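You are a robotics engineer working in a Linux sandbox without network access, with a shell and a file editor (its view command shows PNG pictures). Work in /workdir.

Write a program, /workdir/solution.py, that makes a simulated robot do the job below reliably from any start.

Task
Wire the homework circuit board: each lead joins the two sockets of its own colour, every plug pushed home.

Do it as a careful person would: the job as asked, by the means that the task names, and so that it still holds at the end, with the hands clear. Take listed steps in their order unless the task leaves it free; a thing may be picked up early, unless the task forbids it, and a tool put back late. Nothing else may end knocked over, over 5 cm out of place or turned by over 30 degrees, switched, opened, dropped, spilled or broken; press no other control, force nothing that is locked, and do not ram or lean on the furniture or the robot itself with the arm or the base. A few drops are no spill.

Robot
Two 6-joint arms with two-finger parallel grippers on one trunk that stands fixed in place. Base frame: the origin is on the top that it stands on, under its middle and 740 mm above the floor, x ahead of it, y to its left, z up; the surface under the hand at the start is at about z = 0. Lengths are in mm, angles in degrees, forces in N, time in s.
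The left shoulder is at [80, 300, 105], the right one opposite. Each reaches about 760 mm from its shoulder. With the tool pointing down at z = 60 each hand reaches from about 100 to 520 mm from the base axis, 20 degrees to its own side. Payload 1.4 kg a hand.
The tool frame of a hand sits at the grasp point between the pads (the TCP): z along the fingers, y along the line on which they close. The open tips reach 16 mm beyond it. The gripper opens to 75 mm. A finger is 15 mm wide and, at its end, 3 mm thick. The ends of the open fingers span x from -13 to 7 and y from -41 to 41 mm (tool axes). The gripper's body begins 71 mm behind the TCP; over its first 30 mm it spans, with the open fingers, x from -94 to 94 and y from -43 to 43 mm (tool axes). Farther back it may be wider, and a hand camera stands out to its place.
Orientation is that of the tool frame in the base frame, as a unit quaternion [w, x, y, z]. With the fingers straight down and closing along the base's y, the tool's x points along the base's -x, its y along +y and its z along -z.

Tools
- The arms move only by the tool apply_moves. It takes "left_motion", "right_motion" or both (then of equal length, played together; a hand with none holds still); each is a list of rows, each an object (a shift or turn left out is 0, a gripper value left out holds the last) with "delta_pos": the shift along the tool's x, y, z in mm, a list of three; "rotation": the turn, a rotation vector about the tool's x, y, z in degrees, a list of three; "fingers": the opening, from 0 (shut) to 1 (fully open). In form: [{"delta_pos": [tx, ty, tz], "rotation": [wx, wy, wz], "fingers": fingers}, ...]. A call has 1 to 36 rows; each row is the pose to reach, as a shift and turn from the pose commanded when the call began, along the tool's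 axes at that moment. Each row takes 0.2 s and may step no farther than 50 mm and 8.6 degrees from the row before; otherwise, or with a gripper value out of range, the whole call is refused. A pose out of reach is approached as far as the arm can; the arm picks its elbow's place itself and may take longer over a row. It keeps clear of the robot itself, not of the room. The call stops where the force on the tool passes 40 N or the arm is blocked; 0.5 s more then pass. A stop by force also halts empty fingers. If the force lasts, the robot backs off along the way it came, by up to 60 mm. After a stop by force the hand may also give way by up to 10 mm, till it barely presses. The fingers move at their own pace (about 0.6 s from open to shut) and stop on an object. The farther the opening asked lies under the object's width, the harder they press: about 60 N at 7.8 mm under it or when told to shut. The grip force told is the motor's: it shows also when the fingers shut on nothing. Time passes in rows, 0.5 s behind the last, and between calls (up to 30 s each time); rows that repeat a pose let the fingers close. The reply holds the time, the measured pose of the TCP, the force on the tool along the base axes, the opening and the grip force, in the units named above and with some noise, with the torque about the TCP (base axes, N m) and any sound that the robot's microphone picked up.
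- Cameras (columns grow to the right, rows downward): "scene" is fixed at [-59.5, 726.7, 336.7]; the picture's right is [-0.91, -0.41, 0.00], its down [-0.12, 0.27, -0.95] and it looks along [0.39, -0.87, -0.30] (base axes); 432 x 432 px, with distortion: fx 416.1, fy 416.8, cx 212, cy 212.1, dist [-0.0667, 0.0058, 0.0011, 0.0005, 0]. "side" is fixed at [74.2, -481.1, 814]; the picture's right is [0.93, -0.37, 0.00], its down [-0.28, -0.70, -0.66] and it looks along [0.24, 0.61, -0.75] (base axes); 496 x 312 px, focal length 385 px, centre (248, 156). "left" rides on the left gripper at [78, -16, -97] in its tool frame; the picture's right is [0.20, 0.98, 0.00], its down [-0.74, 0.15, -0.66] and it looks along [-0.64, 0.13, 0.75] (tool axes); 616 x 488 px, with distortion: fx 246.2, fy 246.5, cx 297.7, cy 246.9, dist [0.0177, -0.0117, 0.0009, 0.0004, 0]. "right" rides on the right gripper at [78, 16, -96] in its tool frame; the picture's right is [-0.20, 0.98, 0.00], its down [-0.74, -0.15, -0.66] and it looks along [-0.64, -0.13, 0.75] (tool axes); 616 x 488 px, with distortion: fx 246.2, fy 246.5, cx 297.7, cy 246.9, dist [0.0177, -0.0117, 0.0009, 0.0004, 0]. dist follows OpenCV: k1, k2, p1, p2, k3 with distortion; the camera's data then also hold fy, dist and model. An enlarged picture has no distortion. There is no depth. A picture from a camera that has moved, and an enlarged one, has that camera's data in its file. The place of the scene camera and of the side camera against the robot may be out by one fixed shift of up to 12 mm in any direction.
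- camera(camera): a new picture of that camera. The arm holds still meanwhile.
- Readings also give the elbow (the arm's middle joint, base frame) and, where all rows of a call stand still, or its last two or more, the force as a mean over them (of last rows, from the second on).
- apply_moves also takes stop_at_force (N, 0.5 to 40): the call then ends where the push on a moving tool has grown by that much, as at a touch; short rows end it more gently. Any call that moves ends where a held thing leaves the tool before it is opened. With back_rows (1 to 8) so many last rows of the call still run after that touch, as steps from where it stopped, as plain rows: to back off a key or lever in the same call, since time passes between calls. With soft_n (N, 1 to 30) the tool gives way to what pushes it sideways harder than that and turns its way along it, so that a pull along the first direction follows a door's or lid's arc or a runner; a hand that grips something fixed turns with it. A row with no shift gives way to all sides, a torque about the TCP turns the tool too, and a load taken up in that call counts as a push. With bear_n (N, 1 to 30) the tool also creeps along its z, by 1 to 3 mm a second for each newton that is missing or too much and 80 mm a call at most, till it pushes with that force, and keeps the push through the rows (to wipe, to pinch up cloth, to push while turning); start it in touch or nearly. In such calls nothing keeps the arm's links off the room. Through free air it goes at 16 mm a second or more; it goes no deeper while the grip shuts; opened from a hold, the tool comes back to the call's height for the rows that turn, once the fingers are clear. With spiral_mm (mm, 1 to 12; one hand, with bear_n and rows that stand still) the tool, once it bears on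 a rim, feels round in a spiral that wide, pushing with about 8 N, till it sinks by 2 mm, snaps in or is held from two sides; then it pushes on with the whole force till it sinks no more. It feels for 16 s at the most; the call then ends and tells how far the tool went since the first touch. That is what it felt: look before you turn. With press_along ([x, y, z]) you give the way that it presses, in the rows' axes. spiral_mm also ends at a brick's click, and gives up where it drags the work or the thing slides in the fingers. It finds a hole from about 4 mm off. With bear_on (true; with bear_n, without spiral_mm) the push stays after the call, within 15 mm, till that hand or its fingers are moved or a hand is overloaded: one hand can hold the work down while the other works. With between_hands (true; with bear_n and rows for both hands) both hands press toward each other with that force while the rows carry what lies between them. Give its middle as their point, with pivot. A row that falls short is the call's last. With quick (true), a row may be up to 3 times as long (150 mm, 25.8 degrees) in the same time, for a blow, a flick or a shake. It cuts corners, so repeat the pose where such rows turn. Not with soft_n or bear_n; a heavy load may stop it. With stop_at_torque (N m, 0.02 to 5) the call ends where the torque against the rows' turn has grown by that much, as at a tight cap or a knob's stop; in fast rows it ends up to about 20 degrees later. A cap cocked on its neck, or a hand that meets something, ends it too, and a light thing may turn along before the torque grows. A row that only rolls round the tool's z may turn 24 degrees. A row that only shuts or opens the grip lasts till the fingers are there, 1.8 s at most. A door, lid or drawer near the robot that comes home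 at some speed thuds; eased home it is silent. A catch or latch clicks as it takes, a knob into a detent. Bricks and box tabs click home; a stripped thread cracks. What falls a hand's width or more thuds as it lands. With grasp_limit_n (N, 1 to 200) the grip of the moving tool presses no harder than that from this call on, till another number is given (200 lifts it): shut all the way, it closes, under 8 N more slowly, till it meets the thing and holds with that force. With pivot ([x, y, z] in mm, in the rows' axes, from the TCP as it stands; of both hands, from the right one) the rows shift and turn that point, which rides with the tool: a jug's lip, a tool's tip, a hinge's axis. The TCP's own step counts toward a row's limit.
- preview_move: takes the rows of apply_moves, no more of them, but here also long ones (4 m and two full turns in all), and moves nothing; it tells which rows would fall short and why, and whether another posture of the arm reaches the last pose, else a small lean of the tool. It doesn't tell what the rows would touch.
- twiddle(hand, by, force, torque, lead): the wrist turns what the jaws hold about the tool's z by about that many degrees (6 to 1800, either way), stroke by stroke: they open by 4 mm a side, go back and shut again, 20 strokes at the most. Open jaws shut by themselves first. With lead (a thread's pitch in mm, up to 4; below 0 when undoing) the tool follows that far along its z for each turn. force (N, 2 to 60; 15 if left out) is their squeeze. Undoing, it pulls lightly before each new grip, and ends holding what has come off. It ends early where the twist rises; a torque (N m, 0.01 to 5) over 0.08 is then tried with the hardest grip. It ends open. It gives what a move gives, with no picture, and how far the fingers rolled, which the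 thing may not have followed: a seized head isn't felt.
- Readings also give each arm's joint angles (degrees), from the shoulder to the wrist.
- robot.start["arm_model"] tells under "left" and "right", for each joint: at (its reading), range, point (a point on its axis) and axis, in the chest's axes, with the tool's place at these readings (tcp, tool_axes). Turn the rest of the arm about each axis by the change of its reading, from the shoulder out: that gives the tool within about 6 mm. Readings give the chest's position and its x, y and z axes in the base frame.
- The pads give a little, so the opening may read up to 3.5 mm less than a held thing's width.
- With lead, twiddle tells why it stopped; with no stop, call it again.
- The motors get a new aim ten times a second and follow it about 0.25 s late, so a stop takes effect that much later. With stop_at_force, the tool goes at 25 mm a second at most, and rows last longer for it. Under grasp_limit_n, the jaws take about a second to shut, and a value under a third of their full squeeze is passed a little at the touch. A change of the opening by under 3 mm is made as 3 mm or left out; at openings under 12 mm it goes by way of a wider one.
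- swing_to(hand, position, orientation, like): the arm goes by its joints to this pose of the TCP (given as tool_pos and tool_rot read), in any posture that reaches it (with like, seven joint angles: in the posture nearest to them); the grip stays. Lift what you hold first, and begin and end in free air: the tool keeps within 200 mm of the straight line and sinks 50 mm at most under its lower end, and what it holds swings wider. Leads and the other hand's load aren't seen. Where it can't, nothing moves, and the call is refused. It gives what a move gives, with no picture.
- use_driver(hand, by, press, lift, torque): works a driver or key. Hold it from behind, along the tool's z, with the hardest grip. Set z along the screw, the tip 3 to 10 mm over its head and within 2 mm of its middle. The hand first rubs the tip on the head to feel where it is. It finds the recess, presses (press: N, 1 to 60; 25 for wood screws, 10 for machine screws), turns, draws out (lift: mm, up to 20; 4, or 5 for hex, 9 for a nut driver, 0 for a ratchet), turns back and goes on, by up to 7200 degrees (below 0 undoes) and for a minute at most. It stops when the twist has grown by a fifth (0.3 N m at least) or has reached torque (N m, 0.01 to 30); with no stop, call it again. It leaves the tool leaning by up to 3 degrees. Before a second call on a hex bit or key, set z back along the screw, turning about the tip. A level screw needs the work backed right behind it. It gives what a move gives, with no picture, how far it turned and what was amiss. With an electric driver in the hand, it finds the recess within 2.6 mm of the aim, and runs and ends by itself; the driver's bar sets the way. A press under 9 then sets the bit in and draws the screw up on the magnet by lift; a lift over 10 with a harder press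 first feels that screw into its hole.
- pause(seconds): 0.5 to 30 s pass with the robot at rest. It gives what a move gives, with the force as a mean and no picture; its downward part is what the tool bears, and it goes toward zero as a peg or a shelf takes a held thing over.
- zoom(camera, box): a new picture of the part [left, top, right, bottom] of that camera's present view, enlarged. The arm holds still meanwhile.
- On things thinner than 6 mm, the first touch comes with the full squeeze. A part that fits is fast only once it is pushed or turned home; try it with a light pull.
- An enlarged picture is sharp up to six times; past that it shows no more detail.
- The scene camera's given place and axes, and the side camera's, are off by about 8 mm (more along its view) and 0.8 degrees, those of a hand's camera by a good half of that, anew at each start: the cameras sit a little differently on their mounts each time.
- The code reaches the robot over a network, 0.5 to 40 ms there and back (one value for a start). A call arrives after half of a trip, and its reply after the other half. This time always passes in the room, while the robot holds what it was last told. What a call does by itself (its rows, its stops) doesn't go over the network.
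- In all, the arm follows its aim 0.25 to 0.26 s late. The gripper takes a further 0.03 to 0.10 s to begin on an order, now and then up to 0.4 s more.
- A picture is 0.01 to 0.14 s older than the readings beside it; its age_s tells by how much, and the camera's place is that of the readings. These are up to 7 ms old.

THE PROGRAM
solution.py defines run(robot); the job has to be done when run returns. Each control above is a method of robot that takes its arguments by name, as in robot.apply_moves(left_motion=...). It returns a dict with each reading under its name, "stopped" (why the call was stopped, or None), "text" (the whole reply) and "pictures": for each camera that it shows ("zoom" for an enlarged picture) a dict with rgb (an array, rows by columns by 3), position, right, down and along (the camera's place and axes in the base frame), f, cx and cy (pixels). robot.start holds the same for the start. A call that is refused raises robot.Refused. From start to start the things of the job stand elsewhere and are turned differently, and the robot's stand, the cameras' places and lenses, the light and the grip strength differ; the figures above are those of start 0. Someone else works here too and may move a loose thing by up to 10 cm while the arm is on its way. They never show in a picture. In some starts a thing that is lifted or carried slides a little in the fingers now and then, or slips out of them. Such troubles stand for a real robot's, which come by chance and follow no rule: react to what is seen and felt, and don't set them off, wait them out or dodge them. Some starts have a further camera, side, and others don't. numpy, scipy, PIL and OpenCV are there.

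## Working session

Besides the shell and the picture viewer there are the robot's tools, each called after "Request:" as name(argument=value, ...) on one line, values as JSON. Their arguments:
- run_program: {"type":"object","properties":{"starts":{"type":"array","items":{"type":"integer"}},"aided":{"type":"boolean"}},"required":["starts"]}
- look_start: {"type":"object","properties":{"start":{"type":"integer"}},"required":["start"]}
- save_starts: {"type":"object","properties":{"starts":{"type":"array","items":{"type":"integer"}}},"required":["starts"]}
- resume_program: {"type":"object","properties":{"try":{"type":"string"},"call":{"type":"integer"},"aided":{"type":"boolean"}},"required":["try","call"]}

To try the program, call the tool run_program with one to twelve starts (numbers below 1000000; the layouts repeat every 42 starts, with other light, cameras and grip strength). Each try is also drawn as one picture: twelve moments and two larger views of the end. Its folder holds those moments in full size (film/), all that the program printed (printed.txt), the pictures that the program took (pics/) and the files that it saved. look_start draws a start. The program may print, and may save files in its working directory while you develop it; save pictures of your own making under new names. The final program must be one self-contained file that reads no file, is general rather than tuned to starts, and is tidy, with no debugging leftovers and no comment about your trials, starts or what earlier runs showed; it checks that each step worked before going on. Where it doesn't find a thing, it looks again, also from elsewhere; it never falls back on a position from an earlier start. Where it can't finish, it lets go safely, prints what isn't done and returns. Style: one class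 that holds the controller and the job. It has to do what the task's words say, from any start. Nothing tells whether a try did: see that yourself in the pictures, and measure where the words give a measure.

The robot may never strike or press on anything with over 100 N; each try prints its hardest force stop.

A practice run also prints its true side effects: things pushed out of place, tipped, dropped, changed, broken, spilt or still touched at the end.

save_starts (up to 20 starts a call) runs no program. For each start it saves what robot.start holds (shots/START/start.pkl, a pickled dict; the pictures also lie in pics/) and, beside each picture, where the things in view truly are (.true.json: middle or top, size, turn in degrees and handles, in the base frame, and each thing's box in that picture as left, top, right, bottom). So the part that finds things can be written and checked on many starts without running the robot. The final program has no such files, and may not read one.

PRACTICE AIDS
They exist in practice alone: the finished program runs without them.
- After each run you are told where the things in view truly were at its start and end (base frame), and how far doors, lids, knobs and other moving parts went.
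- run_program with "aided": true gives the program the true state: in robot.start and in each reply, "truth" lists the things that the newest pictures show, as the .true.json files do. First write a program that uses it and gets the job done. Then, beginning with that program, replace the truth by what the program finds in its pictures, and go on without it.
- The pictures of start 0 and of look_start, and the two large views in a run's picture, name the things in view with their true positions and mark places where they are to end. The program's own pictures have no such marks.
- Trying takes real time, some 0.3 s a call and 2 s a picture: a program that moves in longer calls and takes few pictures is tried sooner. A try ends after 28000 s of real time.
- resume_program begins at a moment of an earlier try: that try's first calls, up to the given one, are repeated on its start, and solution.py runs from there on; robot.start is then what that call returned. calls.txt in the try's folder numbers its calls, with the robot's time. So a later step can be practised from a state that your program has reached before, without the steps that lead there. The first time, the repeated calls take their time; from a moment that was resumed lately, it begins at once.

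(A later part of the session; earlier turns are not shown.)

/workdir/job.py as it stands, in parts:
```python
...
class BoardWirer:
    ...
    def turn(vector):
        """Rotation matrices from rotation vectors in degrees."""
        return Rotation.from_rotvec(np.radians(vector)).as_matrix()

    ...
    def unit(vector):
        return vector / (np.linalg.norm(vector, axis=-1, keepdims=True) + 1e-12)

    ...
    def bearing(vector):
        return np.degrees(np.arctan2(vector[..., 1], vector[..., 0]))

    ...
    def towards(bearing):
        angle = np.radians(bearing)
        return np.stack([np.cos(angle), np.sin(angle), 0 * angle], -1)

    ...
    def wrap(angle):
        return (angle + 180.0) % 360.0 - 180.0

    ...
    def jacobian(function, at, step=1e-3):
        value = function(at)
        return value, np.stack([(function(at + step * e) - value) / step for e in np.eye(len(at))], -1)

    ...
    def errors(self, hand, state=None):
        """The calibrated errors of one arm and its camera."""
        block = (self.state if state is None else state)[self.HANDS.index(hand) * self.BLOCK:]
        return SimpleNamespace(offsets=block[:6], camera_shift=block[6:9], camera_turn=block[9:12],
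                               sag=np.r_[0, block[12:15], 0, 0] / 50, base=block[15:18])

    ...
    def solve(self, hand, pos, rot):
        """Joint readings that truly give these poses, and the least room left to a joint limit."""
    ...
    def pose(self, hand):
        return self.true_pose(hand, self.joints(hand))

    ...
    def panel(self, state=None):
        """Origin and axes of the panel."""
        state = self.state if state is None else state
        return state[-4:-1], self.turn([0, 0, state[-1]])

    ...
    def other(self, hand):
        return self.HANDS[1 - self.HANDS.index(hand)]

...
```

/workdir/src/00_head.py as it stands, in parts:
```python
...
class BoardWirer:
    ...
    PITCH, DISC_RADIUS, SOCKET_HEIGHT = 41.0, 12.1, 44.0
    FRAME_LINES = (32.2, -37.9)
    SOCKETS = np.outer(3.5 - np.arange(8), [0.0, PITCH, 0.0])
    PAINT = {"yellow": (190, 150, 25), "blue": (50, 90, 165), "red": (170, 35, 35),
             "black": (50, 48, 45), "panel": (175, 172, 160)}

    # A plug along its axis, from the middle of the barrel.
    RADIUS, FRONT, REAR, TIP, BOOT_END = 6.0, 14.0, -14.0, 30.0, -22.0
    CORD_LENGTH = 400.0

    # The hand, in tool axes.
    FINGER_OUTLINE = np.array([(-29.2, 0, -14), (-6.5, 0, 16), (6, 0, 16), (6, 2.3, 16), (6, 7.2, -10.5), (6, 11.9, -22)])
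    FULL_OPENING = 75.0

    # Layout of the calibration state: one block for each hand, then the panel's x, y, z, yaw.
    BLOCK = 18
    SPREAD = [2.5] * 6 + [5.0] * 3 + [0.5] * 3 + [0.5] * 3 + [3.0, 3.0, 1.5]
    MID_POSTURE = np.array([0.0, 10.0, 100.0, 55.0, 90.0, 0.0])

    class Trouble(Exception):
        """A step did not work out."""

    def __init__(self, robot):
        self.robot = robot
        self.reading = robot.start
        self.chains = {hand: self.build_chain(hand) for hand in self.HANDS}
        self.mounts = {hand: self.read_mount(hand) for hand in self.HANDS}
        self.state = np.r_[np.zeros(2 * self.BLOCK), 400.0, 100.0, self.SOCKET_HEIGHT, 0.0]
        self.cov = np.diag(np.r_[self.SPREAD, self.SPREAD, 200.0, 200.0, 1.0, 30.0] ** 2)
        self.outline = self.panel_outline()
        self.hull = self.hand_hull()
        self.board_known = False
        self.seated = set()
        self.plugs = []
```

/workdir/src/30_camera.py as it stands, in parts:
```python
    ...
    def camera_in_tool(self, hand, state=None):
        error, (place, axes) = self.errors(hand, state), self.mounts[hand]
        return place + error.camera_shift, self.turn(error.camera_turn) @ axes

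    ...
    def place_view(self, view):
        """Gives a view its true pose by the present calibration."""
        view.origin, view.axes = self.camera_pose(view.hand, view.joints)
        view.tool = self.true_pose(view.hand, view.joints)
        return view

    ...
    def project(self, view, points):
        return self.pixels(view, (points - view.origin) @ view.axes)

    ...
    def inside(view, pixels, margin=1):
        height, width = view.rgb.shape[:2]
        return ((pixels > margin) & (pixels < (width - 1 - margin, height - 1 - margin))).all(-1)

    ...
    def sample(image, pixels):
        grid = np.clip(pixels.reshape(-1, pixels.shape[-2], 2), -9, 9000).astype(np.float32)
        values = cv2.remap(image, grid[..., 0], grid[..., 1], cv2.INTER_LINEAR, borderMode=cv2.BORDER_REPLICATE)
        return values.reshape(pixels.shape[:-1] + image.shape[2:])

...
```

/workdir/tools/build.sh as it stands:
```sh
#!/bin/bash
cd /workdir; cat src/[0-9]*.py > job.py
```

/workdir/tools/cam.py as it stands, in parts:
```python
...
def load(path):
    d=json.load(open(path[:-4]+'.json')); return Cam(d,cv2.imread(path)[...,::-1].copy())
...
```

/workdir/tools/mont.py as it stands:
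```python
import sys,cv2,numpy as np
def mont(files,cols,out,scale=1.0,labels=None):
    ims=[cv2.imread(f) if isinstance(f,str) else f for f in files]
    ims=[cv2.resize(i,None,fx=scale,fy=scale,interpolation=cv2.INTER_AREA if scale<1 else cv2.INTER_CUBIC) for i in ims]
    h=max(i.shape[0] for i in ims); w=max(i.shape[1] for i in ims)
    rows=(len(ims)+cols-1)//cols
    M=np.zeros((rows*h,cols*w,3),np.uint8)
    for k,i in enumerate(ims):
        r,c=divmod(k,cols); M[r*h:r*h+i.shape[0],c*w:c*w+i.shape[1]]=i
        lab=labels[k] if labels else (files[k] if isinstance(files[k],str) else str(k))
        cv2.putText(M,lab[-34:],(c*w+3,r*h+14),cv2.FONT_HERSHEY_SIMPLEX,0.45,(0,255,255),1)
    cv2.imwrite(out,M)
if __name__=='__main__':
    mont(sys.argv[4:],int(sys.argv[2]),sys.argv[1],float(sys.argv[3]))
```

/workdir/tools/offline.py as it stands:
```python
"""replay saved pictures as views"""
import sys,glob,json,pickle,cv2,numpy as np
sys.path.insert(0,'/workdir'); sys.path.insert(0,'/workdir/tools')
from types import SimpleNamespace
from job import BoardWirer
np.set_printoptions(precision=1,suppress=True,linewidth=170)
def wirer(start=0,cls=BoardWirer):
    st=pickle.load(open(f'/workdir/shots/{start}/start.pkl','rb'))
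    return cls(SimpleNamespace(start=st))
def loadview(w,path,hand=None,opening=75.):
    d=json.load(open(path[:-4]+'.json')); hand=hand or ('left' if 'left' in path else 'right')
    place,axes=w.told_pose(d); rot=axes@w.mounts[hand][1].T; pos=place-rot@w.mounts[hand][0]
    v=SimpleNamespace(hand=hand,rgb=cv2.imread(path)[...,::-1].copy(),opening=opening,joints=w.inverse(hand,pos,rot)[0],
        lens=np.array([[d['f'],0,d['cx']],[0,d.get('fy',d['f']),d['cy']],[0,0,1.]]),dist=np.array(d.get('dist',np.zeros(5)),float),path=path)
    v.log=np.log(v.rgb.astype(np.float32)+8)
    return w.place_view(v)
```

View /workdir/viz/m.png

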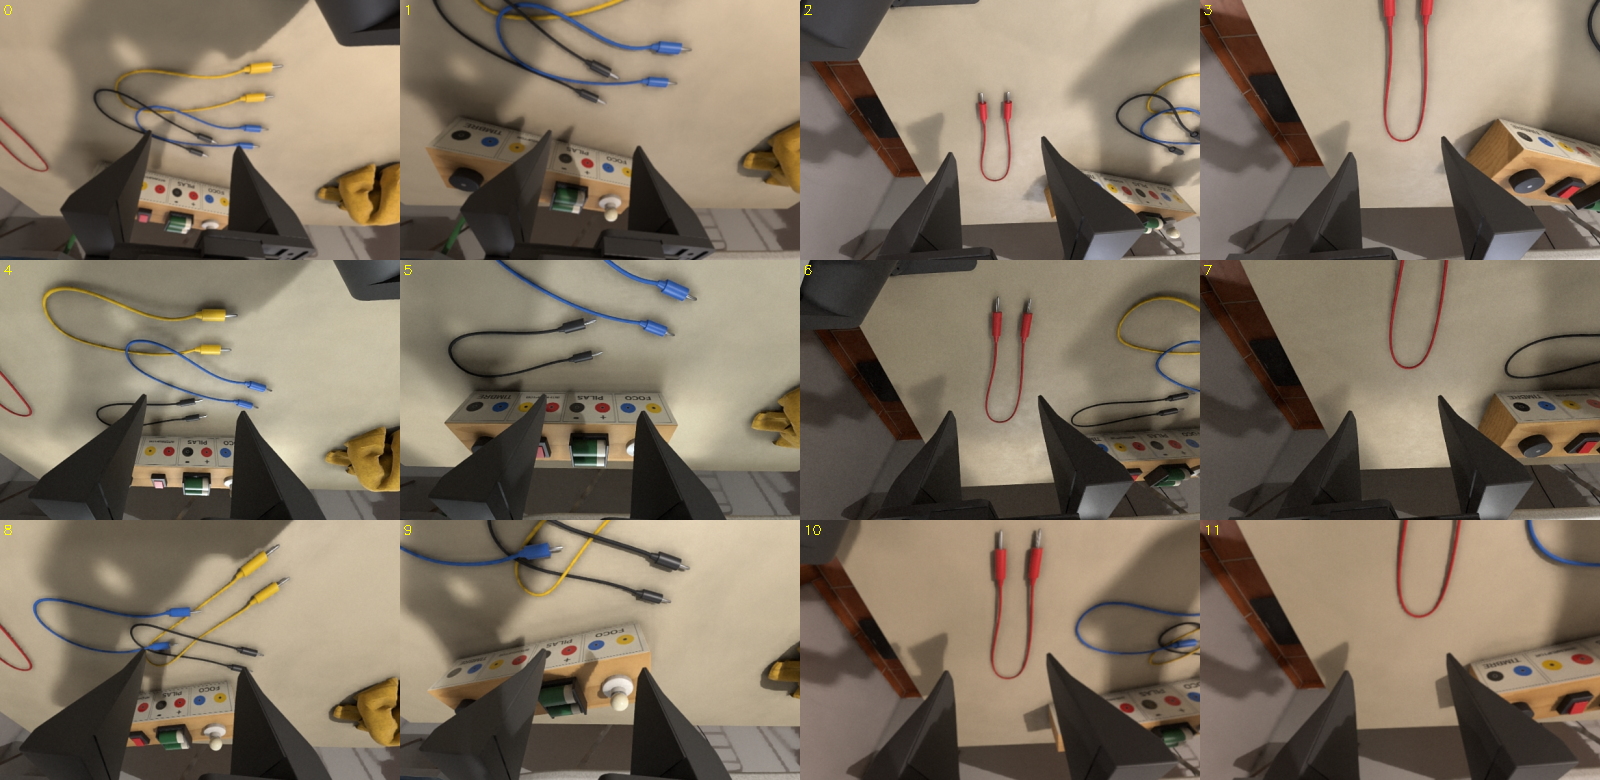

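View /workdir/viz/m2.png

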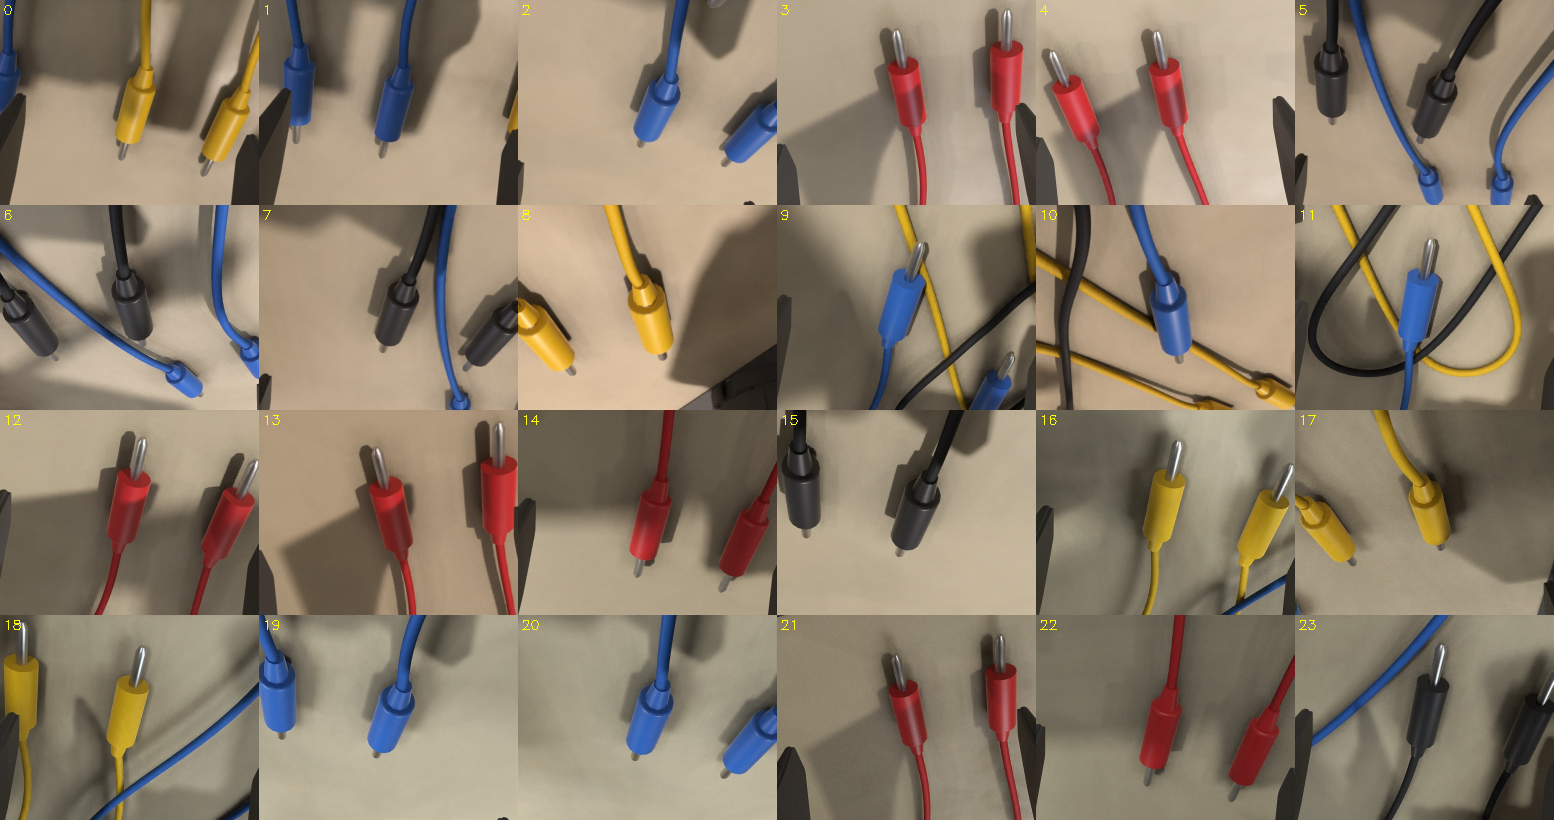

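```bash
cd /workdir && cat > src/50_plugs.py <<'E'
    # ------------------------------------------------------------------ seeing plugs

    def hidden(self, view, board=True):
        """The pixels taken up by the hand's own fingers, and by the board."""
        pos, rot = view.tool
        pad = self.FINGER_OUTLINE[:5]
        root = np.array([(6, 0, -10.5), (6, 7.2, -10.5), (-29.2, 0, -14), (-29.2, 8, -14), (6, 0, -52), (6, 26, -52),
                         (-60, 0, -45), (-60, 45, -45)])
        solids = [pos + ((part + (0, view.opening / 2, 0)) * (1, side, 1)) @ rot.T
                  for part in (pad, root) for side in (-1, 1)]
        solids.append(pos + self.corners((-95, -80, -71), (0, 80, -56)) @ rot.T)
        if board:
            origin, axes = self.panel()
            solids += [origin + self.corners(low, high) @ axes.T
                       for low, high in (((-2, -173, -44), (100, 173, 38)), ((20, -150, 0), (80, 150, 80)))]
        mask = np.zeros(view.rgb.shape[:2], np.uint8)
        for solid in solids:
            local = (np.linspace(solid[:, None], solid, 8).reshape(-1, 3) - view.origin) @ view.axes
            local = local[local[:, 2] > 0.3 * np.linalg.norm(local, axis=1)]
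            if len(local) > 2:
                cv2.fillConvexPoly(mask, cv2.convexHull(np.int32(self.pixels(view, local))), 1)
        return cv2.dilate(mask, np.ones((int(view.lens[0, 0] / 60),) * 2, np.uint8)) > 0

    @staticmethod
    def corners(low, high):
        return np.array(np.meshgrid(*zip(low, high)), float).reshape(3, -1).T

    def paint(self, view, distance, board=True):
        """Gives a view maps of how much each pixel looks like each lead (0 to 1), and of what is hidden."""
        scale = view.lens[0, 0] / distance
        tint = self.tint(cv2.GaussianBlur(view.log, (0, 0), 0.6))
        hidden = self.hidden(view, board)
        pale = ~hidden & (np.abs(tint[..., 0] - 0.1) < 0.3) & (np.abs(tint[..., 1] + 0.2) < 0.35)
        ground = np.median(tint[pale], axis=0) if pale.any() else np.zeros(3)
        red, blue, light = np.moveaxis(tint - ground.astype(np.float32), -1, 0)
        light = light / 0.7
        around = cv2.morphologyEx(np.where(hidden, -2, light), cv2.MORPH_CLOSE, np.ones((int(26 * scale) | 1,) * 2))
        dull = cv2.morphologyEx(light, cv2.MORPH_OPEN, np.ones((int(4 * scale) | 1,) * 2))
        maps = {"yellow": (-blue - 0.25) / 0.55, "red": (red - 0.3) / 0.55, "blue": (blue - red - 0.35) / 0.8}
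        maps = {name: np.clip(level, 0, 1) for name, level in maps.items()}
        maps["black"] = np.clip((around - dull - 0.45) / 0.6, 0, 1) * np.clip(1 - 2 * sum(maps.values()), 0, 1)
        view.maps, view.hidden = maps, hidden.astype(np.float32)
        return view

    def silhouette(self, centre, axis, eye):
        """Points on the outline of barrels as seen from the eye, and the outward directions there."""
        side = self.unit(np.cross(axis, eye - centre))[..., None, :]
        axis, centre = axis[..., None, :], centre[..., None, :]
        near = np.cross(side, axis)
        along = np.linspace(-12, 12, 9)[:, None]
        points = [centre + along * axis + sign * self.RADIUS * side for sign in (-1, 1)]
        normals = [sign * side + 0 * along for sign in (-1, 1)]
        for end, angles in ((self.FRONT, np.linspace(-60, 60, 7)), (self.REAR, [-66, -54, -42, 42, 54, 66])):
            angles = np.radians(angles)[:, None]
            sight = self.unit(eye - centre - end * axis)
            facing = (sight * axis).sum(-1, keepdims=True) * np.sign(end)
            bulge = -near * np.where(facing > 0, 1, -1)
            points.append(centre + end * axis + (self.RADIUS - 0.3) * (np.sin(angles) * side + np.cos(angles) * bulge))
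            normals.append(self.unit(np.sin(angles) * np.abs(facing) * side
                                     + np.cos(angles) * np.sign(end) * np.cross(sight, side)))
        return np.concatenate(points, -2), np.concatenate(normals, -2)

    def level(self, view, colour, points):
        """How much the view shows a colour at these points, and whether it can tell."""
        pixels = self.project(view, points)
        return self.sample(view.maps[colour], pixels), self.inside(view, pixels) & (self.sample(view.hidden, pixels) < 0.5)

    def plug_score(self, view, colour, centre, axis):
        """How well plugs at these poses match the view: outline, filling, and a cord at the rear alone."""
        points, normals = self.silhouette(centre, axis, view.origin)
        inner, seen = self.level(view, colour, points - 1.8 * normals)
        outer, free = self.level(view, colour, points + 1.8 * normals)
        outline = np.where(seen & free, inner - outer, 0.3).mean(-1)
        side = self.unit(np.cross(axis, view.origin - centre))
        ends = []
        for sign in (-1, 1):
            strip = centre[..., None, None, :] + (sign * np.arange(22, 43, 5)[:, None, None] * axis[..., None, None, :]
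                                                  + np.arange(-3, 4, 1.5)[:, None] * side[..., None, None, :])
            level, seen = self.level(view, colour, strip)
            ends.append(np.where(seen, level, 0.4).max(-1).mean(-1))
        return outline + 0.3 * (ends[0] - ends[1]), ends[0] - ends[1]

    def fit_plug(self, view, colour, place, spread, reaches=(4.0, 2.5, 1.5)):
        """Fits a barrel's outline. Place gives its centre and axis from parameters whose spread is known."""
        change, prior = np.zeros(len(spread)), np.diag(np.array(spread, float) ** -2)
        for reach in reaches:
            points, normals = self.silhouette(*place(change), view.origin)
            offsets = np.linspace(-reach - 0.8, reach + 0.8, 2 * int(5 * reach) + 9)
            levels, seen = self.level(view, colour, points[:, None] + offsets[:, None] * normals[:, None])
            drop = (levels[:, :-8] - levels[:, 8:]) * seen[:, :-8] * seen[:, 8:]
            drop *= 1 - 0.3 * np.abs(offsets[4:-4]) / reach
            close = np.abs(np.arange(drop.shape[1]) - drop.argmax(1)[:, None]) <= 6
            weights = np.maximum(drop - 0.6 * drop.max(1, keepdims=True), 0) * close + 1e-9
            sights = self.unit(points + (weights @ offsets[4:-4] / weights.sum(1))[:, None] * normals - view.origin)
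            across = self.unit(normals - sights * (normals * sights).sum(1, keepdims=True))
            found = drop.max(1) > 0.2
            for step in range(3):
                miss, jac = self.jacobian(lambda c: ((self.silhouette(*place(c), view.origin)[0] - view.origin)
                                                     * across).sum(1), change)
                weights = 4 * found / (1 + (miss / max(0.6, reach / (1 + step))) ** 2) ** 2
                information = jac.T @ (jac * weights[:, None]) + prior
                change -= np.linalg.solve(information, jac.T @ (weights * miss) + prior @ change)
        centre, axis = place(change)
        return SimpleNamespace(colour=colour, centre=centre, axis=axis, change=change, cov=np.linalg.inv(information),
                               support=(found & (np.abs(miss) < 0.9)).mean(), visible=seen[:, seen.shape[1] // 2].mean())

    def fit_lying(self, view, colour, centre, axis):
        """Fits a plug that lies on the table, or on a cord, near this pose."""
        heading, start = self.bearing(axis), np.r_[centre[:2], self.RADIUS]

        def place(change):
            return start + change[:3], self.unit(self.towards(heading + change[3]) + self.UP * np.radians(change[4]))

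        return self.fit_plug(view, colour, place, (10, 10, 0.7, 20, 1.5))

    def spot_plugs(self, view, colours=None):
        """All plugs that lie on the table in a view."""
        found = []
        for colour in colours or view.maps:
            level, seen = self.level(view, colour, self.table_grid + (0, 0, self.RADIUS))
            depth = cv2.distanceTransform(np.uint8(seen & (level > 0.4)), cv2.DIST_L2, 5) * self.CELL
            depth[self.unit(view.origin - self.table_grid)[..., 2] < 0.33] = 0
            for _ in range(8):
                cell = np.unravel_index(depth.argmax(), depth.shape)
                if depth[cell] < 4.2:
                    break
                seed = self.table_grid[cell] + (0, 0, self.RADIUS)
                axes = self.towards(np.arange(0.0, 360, 10))[:, None, None]
                centres = seed + np.arange(-12, 13, 2)[:, None, None] * axes + np.arange(-3, 4, 1.5)[:, None] * np.cross(self.UP, axes)
                axes = np.broadcast_to(axes, centres.shape)
                best = np.unravel_index(self.plug_score(view, colour, centres, axes)[0].argmax(), centres.shape[:-1])
                plug = self.fit_lying(view, colour, centres[best], axes[best])
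                plug.score, plug.lead = self.plug_score(view, colour, plug.centre, plug.axis)
                good = plug.score > 0.5 and plug.support > max(0.45, 0.6 * plug.visible)
                depth[np.linalg.norm(self.table_grid[..., :2] - seed[:2], axis=-1) < 7] = 0
                if good and all(np.linalg.norm(plug.centre - other.centre) > 9 for other in found):
                    depth[self.segment_distance(self.table_grid + (0, 0, self.RADIUS), plug, -18, 18) < 8] = 0
                    plug.range = np.linalg.norm(plug.centre - view.origin) ** 2 / view.origin[2] / view.lens[0, 0]
                    found.append(plug)
        return found

    @staticmethod
    def segment_distance(points, plug, rear, front):
        """Distance from points to a stretch of a plug's axis."""
        along = np.clip((points - plug.centre) @ plug.axis, rear, front)
        return np.linalg.norm(points - plug.centre - along[..., None] * plug.axis, axis=-1)

E
python3 - <<'E'
p='/workdir/src/00_head.py'; s=open(p).read()
s=s.replace('''    CORD_LENGTH = 400.0
''','''    CORD_LENGTH = 400.0
    CELL = 1.5                           # of the map of the table
''').replace('''        self.board_known = False
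''','''        self.table_grid = np.stack(np.meshgrid(np.arange(40, 600, self.CELL), np.arange(-390, 470, self.CELL), 0.0,
                                               indexing="ij"), -1)[:, :, 0]
        self.board_known = False
''').replace('[5.0] * 3','[4.0, 4.0, 8.0]')
open(p,'w').write(s)
p='/workdir/src/30_camera.py'; s=open(p).read()
s=s.replace("return place + error.camera_shift,","return place + axes @ error.camera_shift,")
open(p,'w').write(s)
E
tools/build.sh
cat > tools/testplugs.py <<'E'
import sys,time; sys.path.insert(0,'/workdir/tools')
from offline import *
from mont import mont
def draw(w,v,plugs):
    im=v.rgb[...,::-1].copy()
    for p in plugs:
        P,_=w.silhouette(p.centre,p.axis,v.origin)
        for u in w.project(v,P): cv2.circle(im,tuple(int(a) for a in u*16),14,(0,255,0),-1,cv2.LINE_AA,4)
        u=w.project(v,p.centre+30*p.axis); cv2.circle(im,tuple(int(a) for a in u),3,(255,0,255),-1)
    return im
def mapim(v):
    m=v.maps; im=np.zeros(v.rgb.shape,np.float32)
    for c,col in (('yellow',(0,255,255)),('red',(0,0,255)),('blue',(255,80,0)),('black',(255,255,255))): im+=m[c][...,None]*col
    im[v.hidden>0]=im[v.hidden>0]*.4+(0,70,0)
    return np.uint8(np.clip(im,0,255))
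if __name__=='__main__':
  ims=[]
  for s in (1,5,6,12,17,27):
    w=wirer(s); w.state,w.cov,tp,log=pickle.load(open(f'/workdir/runs/009_start{s}/log.pkl','rb')); w.board_known=True
    for h in w.HANDS: e=w.errors(h); e.camera_shift[:]=e.camera_shift@w.mounts[h][1]
    o,A=w.panel(); D=A@w.turn([0,0,tp[1]]).T
    tr={}
    for _,_,t in log:
        for c,p,d,_ in t: tr[tuple(p.round())]=(c,(p-tp[0])@D.T+o,D@d)
    for k,(tag,v,_) in enumerate(log):
        v.log=np.log(v.rgb.astype(np.float32)+8); w.place_view(v); t=time.time()
        w.paint(v,v.origin[2]); pl=w.spot_plugs(v); out=[]
        for p in pl:
            c,q,d=min([x for x in tr.values() if x[0]==p.colour],key=lambda x:np.linalg.norm(x[1]-p.centre))
            e=p.centre-q; bad=np.linalg.norm(e[:2])>7 or d@p.axis<.98
            out.append(f"{'!!' if bad else ''}{p.colour[:3]}({e[0]:.0f},{e[1]:.0f},{p.centre[2]:.0f},{w.wrap(w.bearing(p.axis)-w.bearing(d)):.0f}|{p.score:.1f} {p.support:.1f} {p.lead:.1f})")
        if tag!='close' or any('!!' in x for x in out): print(s,k,tag,v.hand[0],f'{time.time()-t:.1f}s',*out)
        if (s,k) in [tuple(map(int,a.split(':'))) for a in sys.argv[1:]]: ims+=[draw(w,v,pl),mapim(v)]
  if ims: mont(ims,4,'/workdir/viz/m.png',0.65)
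E
python3 tools/testplugs.py 1:0 1:1 17:0 17:1 5:1 1:15 17:7 5:19
```

```text
1 0 survey l 0.6s yel(-0,1,6,-1|1.0 1.0 0.5) yel(-1,2,6,-1|1.1 1.0 0.7) blu(-1,1,6,-4|0.7 0.9 0.3) blu(-1,-0,6,2|0.6 0.7 0.3) bla(-2,1,6,-5|0.7 0.6 0.7)
1 1 survey l 0.3s blu(-1,2,6,-0|1.2 1.0 0.9) blu(-1,2,6,-2|1.0 1.0 0.6)
1 2 survey r 1.1s red(-3,1,6,-1|1.2 0.9 0.8) red(-3,1,6,-0|1.2 0.9 0.9) bla(-2,-4,6,-1|1.0 1.0 0.7)
1 3 survey r 0.8s red(-2,2,6,1|0.8 0.5 0.6)
1 5 zoom l 0.7s yel(-5,5,6,-1|1.3 1.0 1.0) yel(-4,3,6,-1|1.2 1.0 0.8)
1 7 zoom l 0.6s blu(-2,3,6,-2|0.9 0.7 0.6) blu(-3,4,6,-0|1.2 1.0 1.0)
1 8 close l 0.9s !!yel(-10,9,6,-4|1.1 1.0 1.0) !!yel(-7,8,6,-2|1.1 1.0 0.9) !!blu(-5,8,5,1|1.1 1.0 0.8) !!blu(-4,6,5,-0|1.1 1.0 0.8)
1 9 zoom l 0.4s !!blu(-5,8,6,0|0.9 0.9 0.3) !!blu(-4,6,6,-1|1.2 1.0 0.8)
1 11 zoom r 0.3s red(-4,2,6,-0|1.1 0.8 0.8) red(-4,2,6,-0|1.2 0.9 0.9)
1 13 zoom r 0.3s red(-4,2,6,-0|1.2 0.9 0.9) red(-4,2,6,-0|1.2 0.9 0.9)
1 14 close l 0.9s !!yel(-7,14,6,-0|1.2 1.0 0.7) !!yel(-4,12,6,-1|1.0 1.0 0.3) !!blu(-2,11,5,0|0.9 1.0 0.4) !!blu(-1,8,5,-3|0.9 1.0 0.4) bla(-3,3,6,-0|0.9 1.0 0.6) bla(-3,3,6,-1|1.1 1.0 0.8)
1 15 zoom l 0.7s !!blu(-2,7,6,-1|0.9 1.0 0.4) !!blu(-3,9,6,0|0.8 0.8 0.5) !!bla(1,14,6,-7|0.7 0.6 0.6) bla(-4,3,6,-0|0.7 0.9 0.2) bla(-2,4,6,-1|1.0 1.0 0.8) !!bla(-14,-16,6,165|0.5 0.6 0.3)
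1 17 zoom r 0.8s blu(1,5,6,-1|1.1 1.0 0.8) blu(0,4,6,1|0.7 0.5 0.6) bla(-0,2,6,-1|0.8 0.8 0.5)
1 18 close l 0.7s !!yel(-8,15,6,-1|1.2 1.0 0.8) !!yel(-5,13,6,-0|1.1 1.0 0.4) !!blu(-3,12,5,2|0.9 1.0 0.4) !!blu(-1,9,5,-0|0.9 1.0 0.4) bla(-2,4,6,-0|0.9 1.0 0.8) bla(-2,4,6,0|1.0 1.0 0.8)
1 19 zoom l 0.4s bla(-2,6,6,4|0.6 0.8 0.2) bla(-2,5,6,-1|1.0 1.0 0.8)
5 0 survey l 0.7s yel(-1,2,6,-0|1.0 1.0 0.9) yel(-1,2,6,-1|0.9 1.0 0.7) blu(1,2,6,-4|0.9 1.0 0.6) blu(1,2,6,-2|1.0 1.0 0.8)
5 1 survey l 0.3s blu(2,2,6,-1|1.2 1.0 1.0) blu(2,2,6,-1|1.2 1.0 1.0) bla(1,2,6,-1|1.0 0.9 1.0) bla(0,1,6,-1|0.9 0.9 1.0)
5 2 survey r 0.9s bla(-1,-3,6,-2|1.1 1.0 0.8) bla(-2,-4,6,-5|1.0 1.0 0.9)
5 3 survey r 0.6s
5 5 zoom l 0.3s yel(-1,2,6,-0|1.2 0.9 0.9) yel(-2,1,6,-1|1.0 0.9 0.5)
5 6 close r 0.7s yel(-2,2,6,-1|1.2 0.9 0.5) yel(-2,2,6,-1|1.2 1.0 0.6) blu(-1,1,5,-4|1.0 1.0 0.5) blu(-0,1,5,-2|0.8 1.0 0.3) bla(-5,-1,6,-8|0.6 0.8 0.0) !!bla(-7,-3,6,1|0.6 0.7 0.3) !!bla(-240,100,6,-103|0.6 0.6 0.2)
5 7 zoom r 0.4s yel(-2,2,6,-0|1.1 1.0 0.3) yel(-2,2,6,-1|1.2 1.0 0.6)
5 9 zoom l 0.3s yel(-1,3,6,-1|0.9 0.7 0.7) yel(-1,2,6,-1|1.1 0.9 0.8)
5 10 close l 0.5s yel(-1,3,6,-0|0.8 0.6 0.4) blu(0,4,5,-0|1.2 1.0 0.8) blu(0,3,5,-1|1.2 1.0 0.8) !!bla(-202,117,6,160|0.5 0.5 0.1)
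5 11 zoom l 0.3s blu(-0,3,6,-1|1.2 1.0 0.8) blu(-0,3,6,-1|0.9 0.9 0.7)
5 13 zoom l 0.3s blu(0,4,6,-0|0.9 0.9 0.2) blu(0,4,6,-1|1.2 1.0 0.8)
5 15 zoom r 0.3s red(-1,1,6,-1|1.2 0.9 1.0) red(-1,1,6,-1|1.0 0.7 0.8)
5 16 close l 0.4s !!red(-9,0,6,-1|1.3 1.0 1.0) !!red(-8,1,6,-1|1.3 1.0 1.0) !!bla(-243,-382,6,73|0.6 0.6 0.7) !!bla(-220,-382,6,-105|0.5 0.5 0.3)
5 17 zoom l 0.2s !!red(-10,0,7,-1|1.3 1.0 1.0) !!red(-9,1,7,-1|1.3 1.0 1.0)
5 18 close l 0.8s yel(1,3,6,-1|0.8 0.6 0.6) yel(-0,2,6,-1|1.1 0.9 0.7) blu(1,2,6,-1|0.8 0.5 0.6) !!bla(-5,9,6,5|0.8 0.6 0.9) bla(-1,2,6,-1|1.2 1.0 0.9)
5 19 zoom l 0.5s !!bla(-5,2,6,17|0.6 0.6 0.5) bla(-0,2,6,-1|1.1 1.0 0.6)
5 20 close r 1.3s !!yel(-5,6,6,-2|1.2 1.0 1.0) yel(-4,5,6,-1|0.9 0.8 0.3) blu(-1,5,5,3|1.1 1.0 0.7) blu(-1,4,5,2|1.1 1.0 0.6) bla(-2,2,6,-1|1.1 1.0 0.6) bla(-2,1,6,-1|1.2 1.0 0.8)
5 21 zoom r 0.9s blu(-2,5,6,0|0.8 0.6 0.6) blu(-2,4,6,0|0.9 0.7 0.6) bla(-2,3,6,-0|0.8 0.8 0.2) bla(-3,0,7,-4|1.0 0.8 0.6)
6 0 survey l 1.1s blu(-2,0,6,-3|0.8 0.9 0.4) blu(-2,1,6,-2|0.7 0.9 0.4)
6 1 survey l 0.5s blu(0,0,6,0|1.2 0.9 1.0) bla(-0,0,6,-1|0.8 0.8 0.9)
6 2 survey r 0.6s red(-1,1,6,-1|1.2 0.9 0.8) red(-1,0,6,0|1.1 0.8 0.6) blu(-3,-1,6,-5|0.8 1.0 0.0) bla(-4,-3,6,-5|1.1 0.9 0.8) bla(-3,-3,6,0|0.7 0.6 0.5)
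6 3 survey r 0.2s
6 4 close l 0.8s yel(-3,1,6,2|1.2 0.9 0.9) yel(-2,1,5,-1|1.0 0.9 0.9) blu(-4,-0,6,-0|0.7 0.5 0.4) bla(-5,2,6,4|0.9 0.6 0.8) bla(-5,2,6,2|1.0 0.9 0.7) !!bla(-216,43,6,-93|0.5 0.6 0.2)
6 5 zoom l 0.5s yel(-2,1,6,1|1.1 0.9 0.6) yel(-2,1,6,-0|1.2 0.9 0.9) !!bla(-121,18,6,10|0.6 0.7 0.1)
6 6 close r 0.8s !!yel(-2,10,6,-1|0.9 1.0 0.4) !!yel(-1,10,6,1|1.0 1.0 0.5) blu(0,7,6,-2|1.2 1.0 1.0) !!blu(-0,8,6,-2|1.1 1.0 0.9)
6 7 zoom r 0.7s !!yel(-2,11,7,-1|1.1 1.0 0.6) !!yel(-1,10,7,1|1.1 1.0 0.4) !!bla(-160,11,6,11|0.7 0.7 0.3)
6 8 close l 0.7s yel(-2,1,6,-1|1.0 0.7 0.9) yel(-2,1,6,0|1.0 0.9 1.0) blu(-3,0,6,3|1.0 0.8 0.7) bla(-4,1,6,2|0.9 0.7 0.7) !!bla(-216,43,6,-93|0.5 0.6 0.3) !!bla(0,3,6,27|0.5 0.6 0.2)
6 9 zoom l 0.8s yel(-2,1,6,-2|1.0 0.7 0.8) yel(-2,1,6,1|1.2 0.9 0.9) blu(-3,1,6,1|1.0 0.9 0.6) !!bla(-122,17,6,-0|0.6 0.7 0.3) !!bla(-90,-14,6,-2|0.6 0.6 0.3)
6 10 close l 0.8s yel(-2,0,6,-1|1.0 1.0 1.0) yel(-2,0,6,0|0.9 0.7 1.0) blu(-3,-0,5,1|1.1 1.0 0.9) blu(-3,-1,5,1|1.2 0.9 1.0) bla(-4,-1,6,1|0.9 0.9 0.8) !!bla(-204,51,6,172|0.5 0.5 0.4) bla(-4,-0,6,0|0.7 1.0 0.4)
6 11 zoom l 0.6s yel(-2,1,6,0|0.8 0.5 0.6) blu(-3,-0,6,0|1.2 0.9 0.8) blu(-3,0,6,0|1.1 0.9 0.9) !!bla(-89,-14,6,-3|0.6 0.7 0.4)
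6 12 close r 0.8s !!yel(-5,10,6,-2|0.9 0.7 0.8) !!yel(-3,9,6,-0|0.8 0.7 0.6) blu(-2,7,5,-2|1.1 1.0 0.6) !!blu(-3,8,5,-1|1.1 1.0 0.7) bla(-4,2,6,-1|1.0 1.0 0.8)
6 13 zoom r 0.5s !!yel(-3,10,7,-0|1.1 1.0 0.5) blu(-2,6,6,-0|1.1 1.0 0.6) !!blu(-3,8,6,-1|1.2 1.0 0.8) !!bla(-43,-54,6,174|0.5 0.5 0.5)
6 15 zoom l 0.6s blu(-2,0,6,-3|1.0 0.8 0.7) blu(-2,0,6,0|1.2 0.9 0.9) bla(-3,0,6,1|0.8 0.9 0.4)
6 17 zoom l 0.6s blu(-1,1,6,1|1.2 0.9 1.0) bla(-1,1,6,-0|0.8 0.9 0.3) bla(-1,1,6,1|0.9 1.0 0.5)
6 18 close r 0.8s !!yel(-6,9,7,-4|1.0 1.0 1.0) !!yel(-4,8,6,-1|0.9 0.9 0.9) !!blu(-4,8,5,0|1.2 1.0 0.8) !!blu(-3,7,5,-0|1.2 1.0 0.8) bla(-2,0,6,-1|1.0 0.9 0.8) bla(-2,4,6,-1|1.1 1.0 0.8)
6 19 zoom r 0.6s blu(-3,6,6,-1|1.1 1.0 0.6) bla(-3,2,6,-4|0.9 0.7 0.7) bla(-2,4,6,-1|1.1 1.0 0.8) !!bla(-2,-13,6,180|0.6 0.6 0.4)
12 0 survey l 0.8s yel(-2,-1,6,-0|1.0 1.0 0.9) yel(-1,-1,6,-1|0.9 1.0 0.6) blu(-1,-1,6,-2|0.8 0.9 0.4) blu(-1,-0,6,-0|1.0 1.0 0.7)
12 1 survey l 0.2s blu(1,-0,6,0|1.2 1.0 1.0)
12 2 survey r 0.8s
12 3 survey r 0.6s
12 5 zoom l 0.4s yel(-1,1,6,0|1.1 0.9 0.7) yel(-2,1,6,-0|1.2 0.9 1.0)
12 6 close r 1.1s yel(-0,4,5,-0|1.1 1.0 0.4) yel(-2,5,6,-2|1.0 1.0 0.2) blu(-1,2,6,-7|0.7 0.6 0.3) blu(-3,0,6,-7|0.5 0.5 0.2) !!bla(-10,-9,6,-1|0.9 0.6 1.0)
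12 7 zoom r 0.5s yel(-1,3,6,1|1.1 1.0 0.4) yel(-2,5,6,-1|1.1 1.0 0.4) blu(-2,0,6,-1|0.9 1.0 0.5)
12 9 zoom l 0.4s yel(-1,1,6,1|1.2 0.9 1.0) yel(-2,0,6,-0|1.0 0.7 0.8)
12 11 zoom l 0.5s blu(-1,1,6,-0|1.3 1.0 1.0) blu(-1,1,6,-0|1.1 0.8 0.9)
12 12 close r 0.8s !!yel(-6,7,7,-4|1.0 0.9 0.4) yel(-3,4,7,-1|1.1 1.0 0.4) blu(-1,5,5,-2|1.1 1.0 0.6) !!blu(-2,7,5,-0|1.1 1.0 0.7) bla(-4,-2,7,-1|1.0 0.7 0.9) !!bla(-6,-4,6,-1|1.1 0.8 0.9)
12 13 zoom r 0.3s blu(-1,4,6,0|1.1 1.0 0.4) blu(-2,5,6,0|1.1 1.0 0.8)
12 15 zoom l 0.5s blu(-2,1,6,0|1.2 1.0 1.0) blu(-1,1,6,-1|1.3 1.0 1.0)
12 17 zoom r 0.3s red(2,3,6,-1|1.0 0.7 0.9) red(2,1,6,-1|1.2 0.9 1.0)
12 19 zoom l 0.3s red(1,-1,6,0|1.0 0.6 0.9) red(1,-0,6,-0|1.2 0.9 1.0)
12 21 zoom l 0.5s blu(-1,3,6,0|1.0 0.8 0.6) bla(-1,2,6,1|1.0 0.7 1.0) bla(-1,1,6,-0|0.9 0.8 0.6)
12 22 close r 0.8s !!yel(-8,7,7,-4|1.0 1.0 0.8) !!blu(-6,11,5,1|1.0 1.0 0.6) !!blu(-3,8,5,1|1.0 1.0 0.5) bla(-4,-1,6,-1|1.0 0.9 0.7) !!bla(-4,-14,6,-8|0.8 0.6 0.2) bla(-3,2,6,0|1.1 0.9 0.7)
12 23 zoom r 0.6s !!blu(-3,7,6,-0|1.0 1.0 0.6) bla(-3,1,6,-1|0.9 0.8 0.6) bla(-2,3,6,1|1.1 0.9 0.8) !!bla(-4,-16,6,172|0.7 0.6 0.2) !!bla(-4,-9,6,175|0.7 0.7 0.1)
17 0 survey l 0.6s yel(-1,-2,6,-1|1.2 1.0 1.0) yel(-2,-1,6,-1|1.3 1.0 1.0) blu(-0,-2,6,3|1.0 1.0 0.6) blu(-1,-1,6,-6|1.2 1.0 0.9) bla(-3,-1,6,-3|0.8 0.5 0.7) bla(-2,-2,6,-2|1.2 1.0 1.0)
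17 1 survey l 0.4s blu(0,-1,6,2|1.2 0.9 1.0) bla(-2,-1,6,1|1.1 0.9 1.0) bla(-1,-1,6,-0|0.9 0.9 0.9)
17 2 survey r 1.1s red(-1,0,6,0|1.3 1.0 0.9) red(-1,-0,6,-0|1.2 1.0 0.8) blu(-2,3,6,-3|0.7 0.6 0.2)
17 3 survey r 1.0s
17 4 close r 0.7s yel(-3,6,6,-1|1.2 1.0 0.8) !!yel(-5,7,6,-1|1.2 1.0 0.8) !!bla(-205,15,6,12|0.7 0.6 0.8)
17 5 zoom r 0.7s !!yel(-5,6,7,-1|1.2 1.0 0.8) !!yel(-4,7,6,-1|1.0 0.9 0.3) !!bla(-205,17,6,12|0.5 0.6 -0.0)
17 7 zoom l 0.6s blu(-2,-1,6,3|0.7 0.6 0.4) blu(-3,-1,6,-4|1.2 0.9 0.9)
17 8 close r 0.9s !!yel(-7,16,6,-2|0.9 1.0 0.4) !!yel(-4,14,6,-4|0.9 1.0 0.4) blu(-0,6,6,2|1.2 1.0 1.0) !!blu(-2,10,6,-3|1.2 1.0 0.8) bla(-2,3,6,-2|0.9 0.9 0.4) bla(-1,3,6,-1|0.7 0.6 0.4)
17 9 zoom r 0.9s !!yel(-5,13,6,177|0.6 0.9 -0.4) !!blu(-3,13,6,-4|1.1 0.9 0.8)
17 11 zoom l 0.2s blu(-3,-1,6,1|1.2 0.9 0.9)
17 12 close l 0.9s red(-3,-2,6,-1|1.2 0.9 1.0) red(-2,-2,6,-1|1.2 0.9 1.0) blu(-4,-2,6,-2|0.9 0.8 0.6) !!bla(-56,-189,6,-62|0.6 0.6 0.4)
17 13 zoom l 0.3s red(-2,-1,6,-0|1.1 0.9 0.9) red(-3,-2,6,-1|1.0 0.9 0.7)
17 15 zoom r 0.4s red(2,1,6,-0|1.2 0.9 1.0) red(1,1,6,0|0.9 0.7 0.8)
17 17 zoom l 0.3s red(-7,-2,6,-1|1.3 1.0 1.0) red(-7,-2,6,0|1.2 1.0 0.8)
17 19 zoom l 0.6s bla(-3,2,6,-2|0.9 0.7 0.7) bla(-3,3,6,-1|0.9 0.7 0.5)
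17 21 zoom r 0.5s bla(-0,-2,6,3|1.1 0.7 0.7) bla(-1,1,6,-1|1.0 0.7 0.3) !!bla(-2,-11,6,-177|0.7 0.6 -0.1)
27 0 survey l 0.9s yel(-1,-1,6,-1|1.1 1.0 0.7) yel(-1,-1,6,-1|1.2 1.0 0.9) blu(-2,-1,6,0|0.9 1.0 0.7) blu(-2,-2,6,-1|0.9 1.0 0.6)
27 1 survey l 0.4s yel(-1,-0,6,-0|1.2 1.0 0.8) blu(-1,0,6,-0|1.2 1.0 1.0) blu(-2,0,6,-1|1.1 1.0 0.9) bla(-2,0,6,-0|1.0 0.9 1.0)
27 2 survey r 1.2s blu(-3,0,6,0|0.7 0.7 0.2)
27 3 survey r 0.7s
27 5 zoom l 0.5s yel(-0,3,6,-1|1.2 1.0 0.8) yel(-0,2,6,-1|1.2 1.0 0.7)
27 7 zoom l 0.3s yel(-1,3,6,0|1.0 0.9 0.3) yel(-1,2,6,-1|1.2 1.0 0.8)
27 8 close l 0.7s yel(-2,-0,6,-1|1.2 1.0 0.6) blu(-3,1,6,-0|1.2 0.9 0.9) blu(-3,0,5,1|1.2 1.0 0.9) bla(-3,0,6,0|1.1 1.0 1.0) bla(-4,0,6,-1|1.0 0.9 0.9) !!bla(-253,-49,6,-177|0.6 0.5 0.4)
27 9 zoom l 0.4s blu(-3,1,6,0|1.2 0.9 0.9) blu(-2,1,6,-0|1.2 0.9 1.0)
27 11 zoom r 1.0s yel(-3,5,6,-1|1.2 1.0 0.6) !!yel(1,15,6,1|0.9 0.6 0.8) blu(-3,3,6,-0|1.1 1.0 0.4) blu(-3,3,6,-0|1.1 1.0 0.8) bla(-4,4,6,-6|0.6 0.7 0.1) !!bla(-5,-9,6,-178|0.7 0.6 0.4)
27 13 zoom l 0.4s blu(-3,-0,6,-1|1.2 1.0 1.0) blu(-3,0,6,0|1.1 1.0 0.9) bla(-2,-1,6,-0|1.0 0.7 0.6)
27 15 zoom r 0.3s red(-2,0,6,-0|1.2 0.9 1.0) red(-2,1,6,1|1.0 0.7 0.8)
27 17 zoom r 0.4s red(-1,0,6,-0|1.2 0.9 0.8) red(-2,1,6,0|1.2 0.9 1.0)
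27 19 zoom l 0.7s bla(-2,-1,6,-0|1.0 0.9 1.0) bla(-3,-0,6,-1|1.1 0.9 0.8)
```

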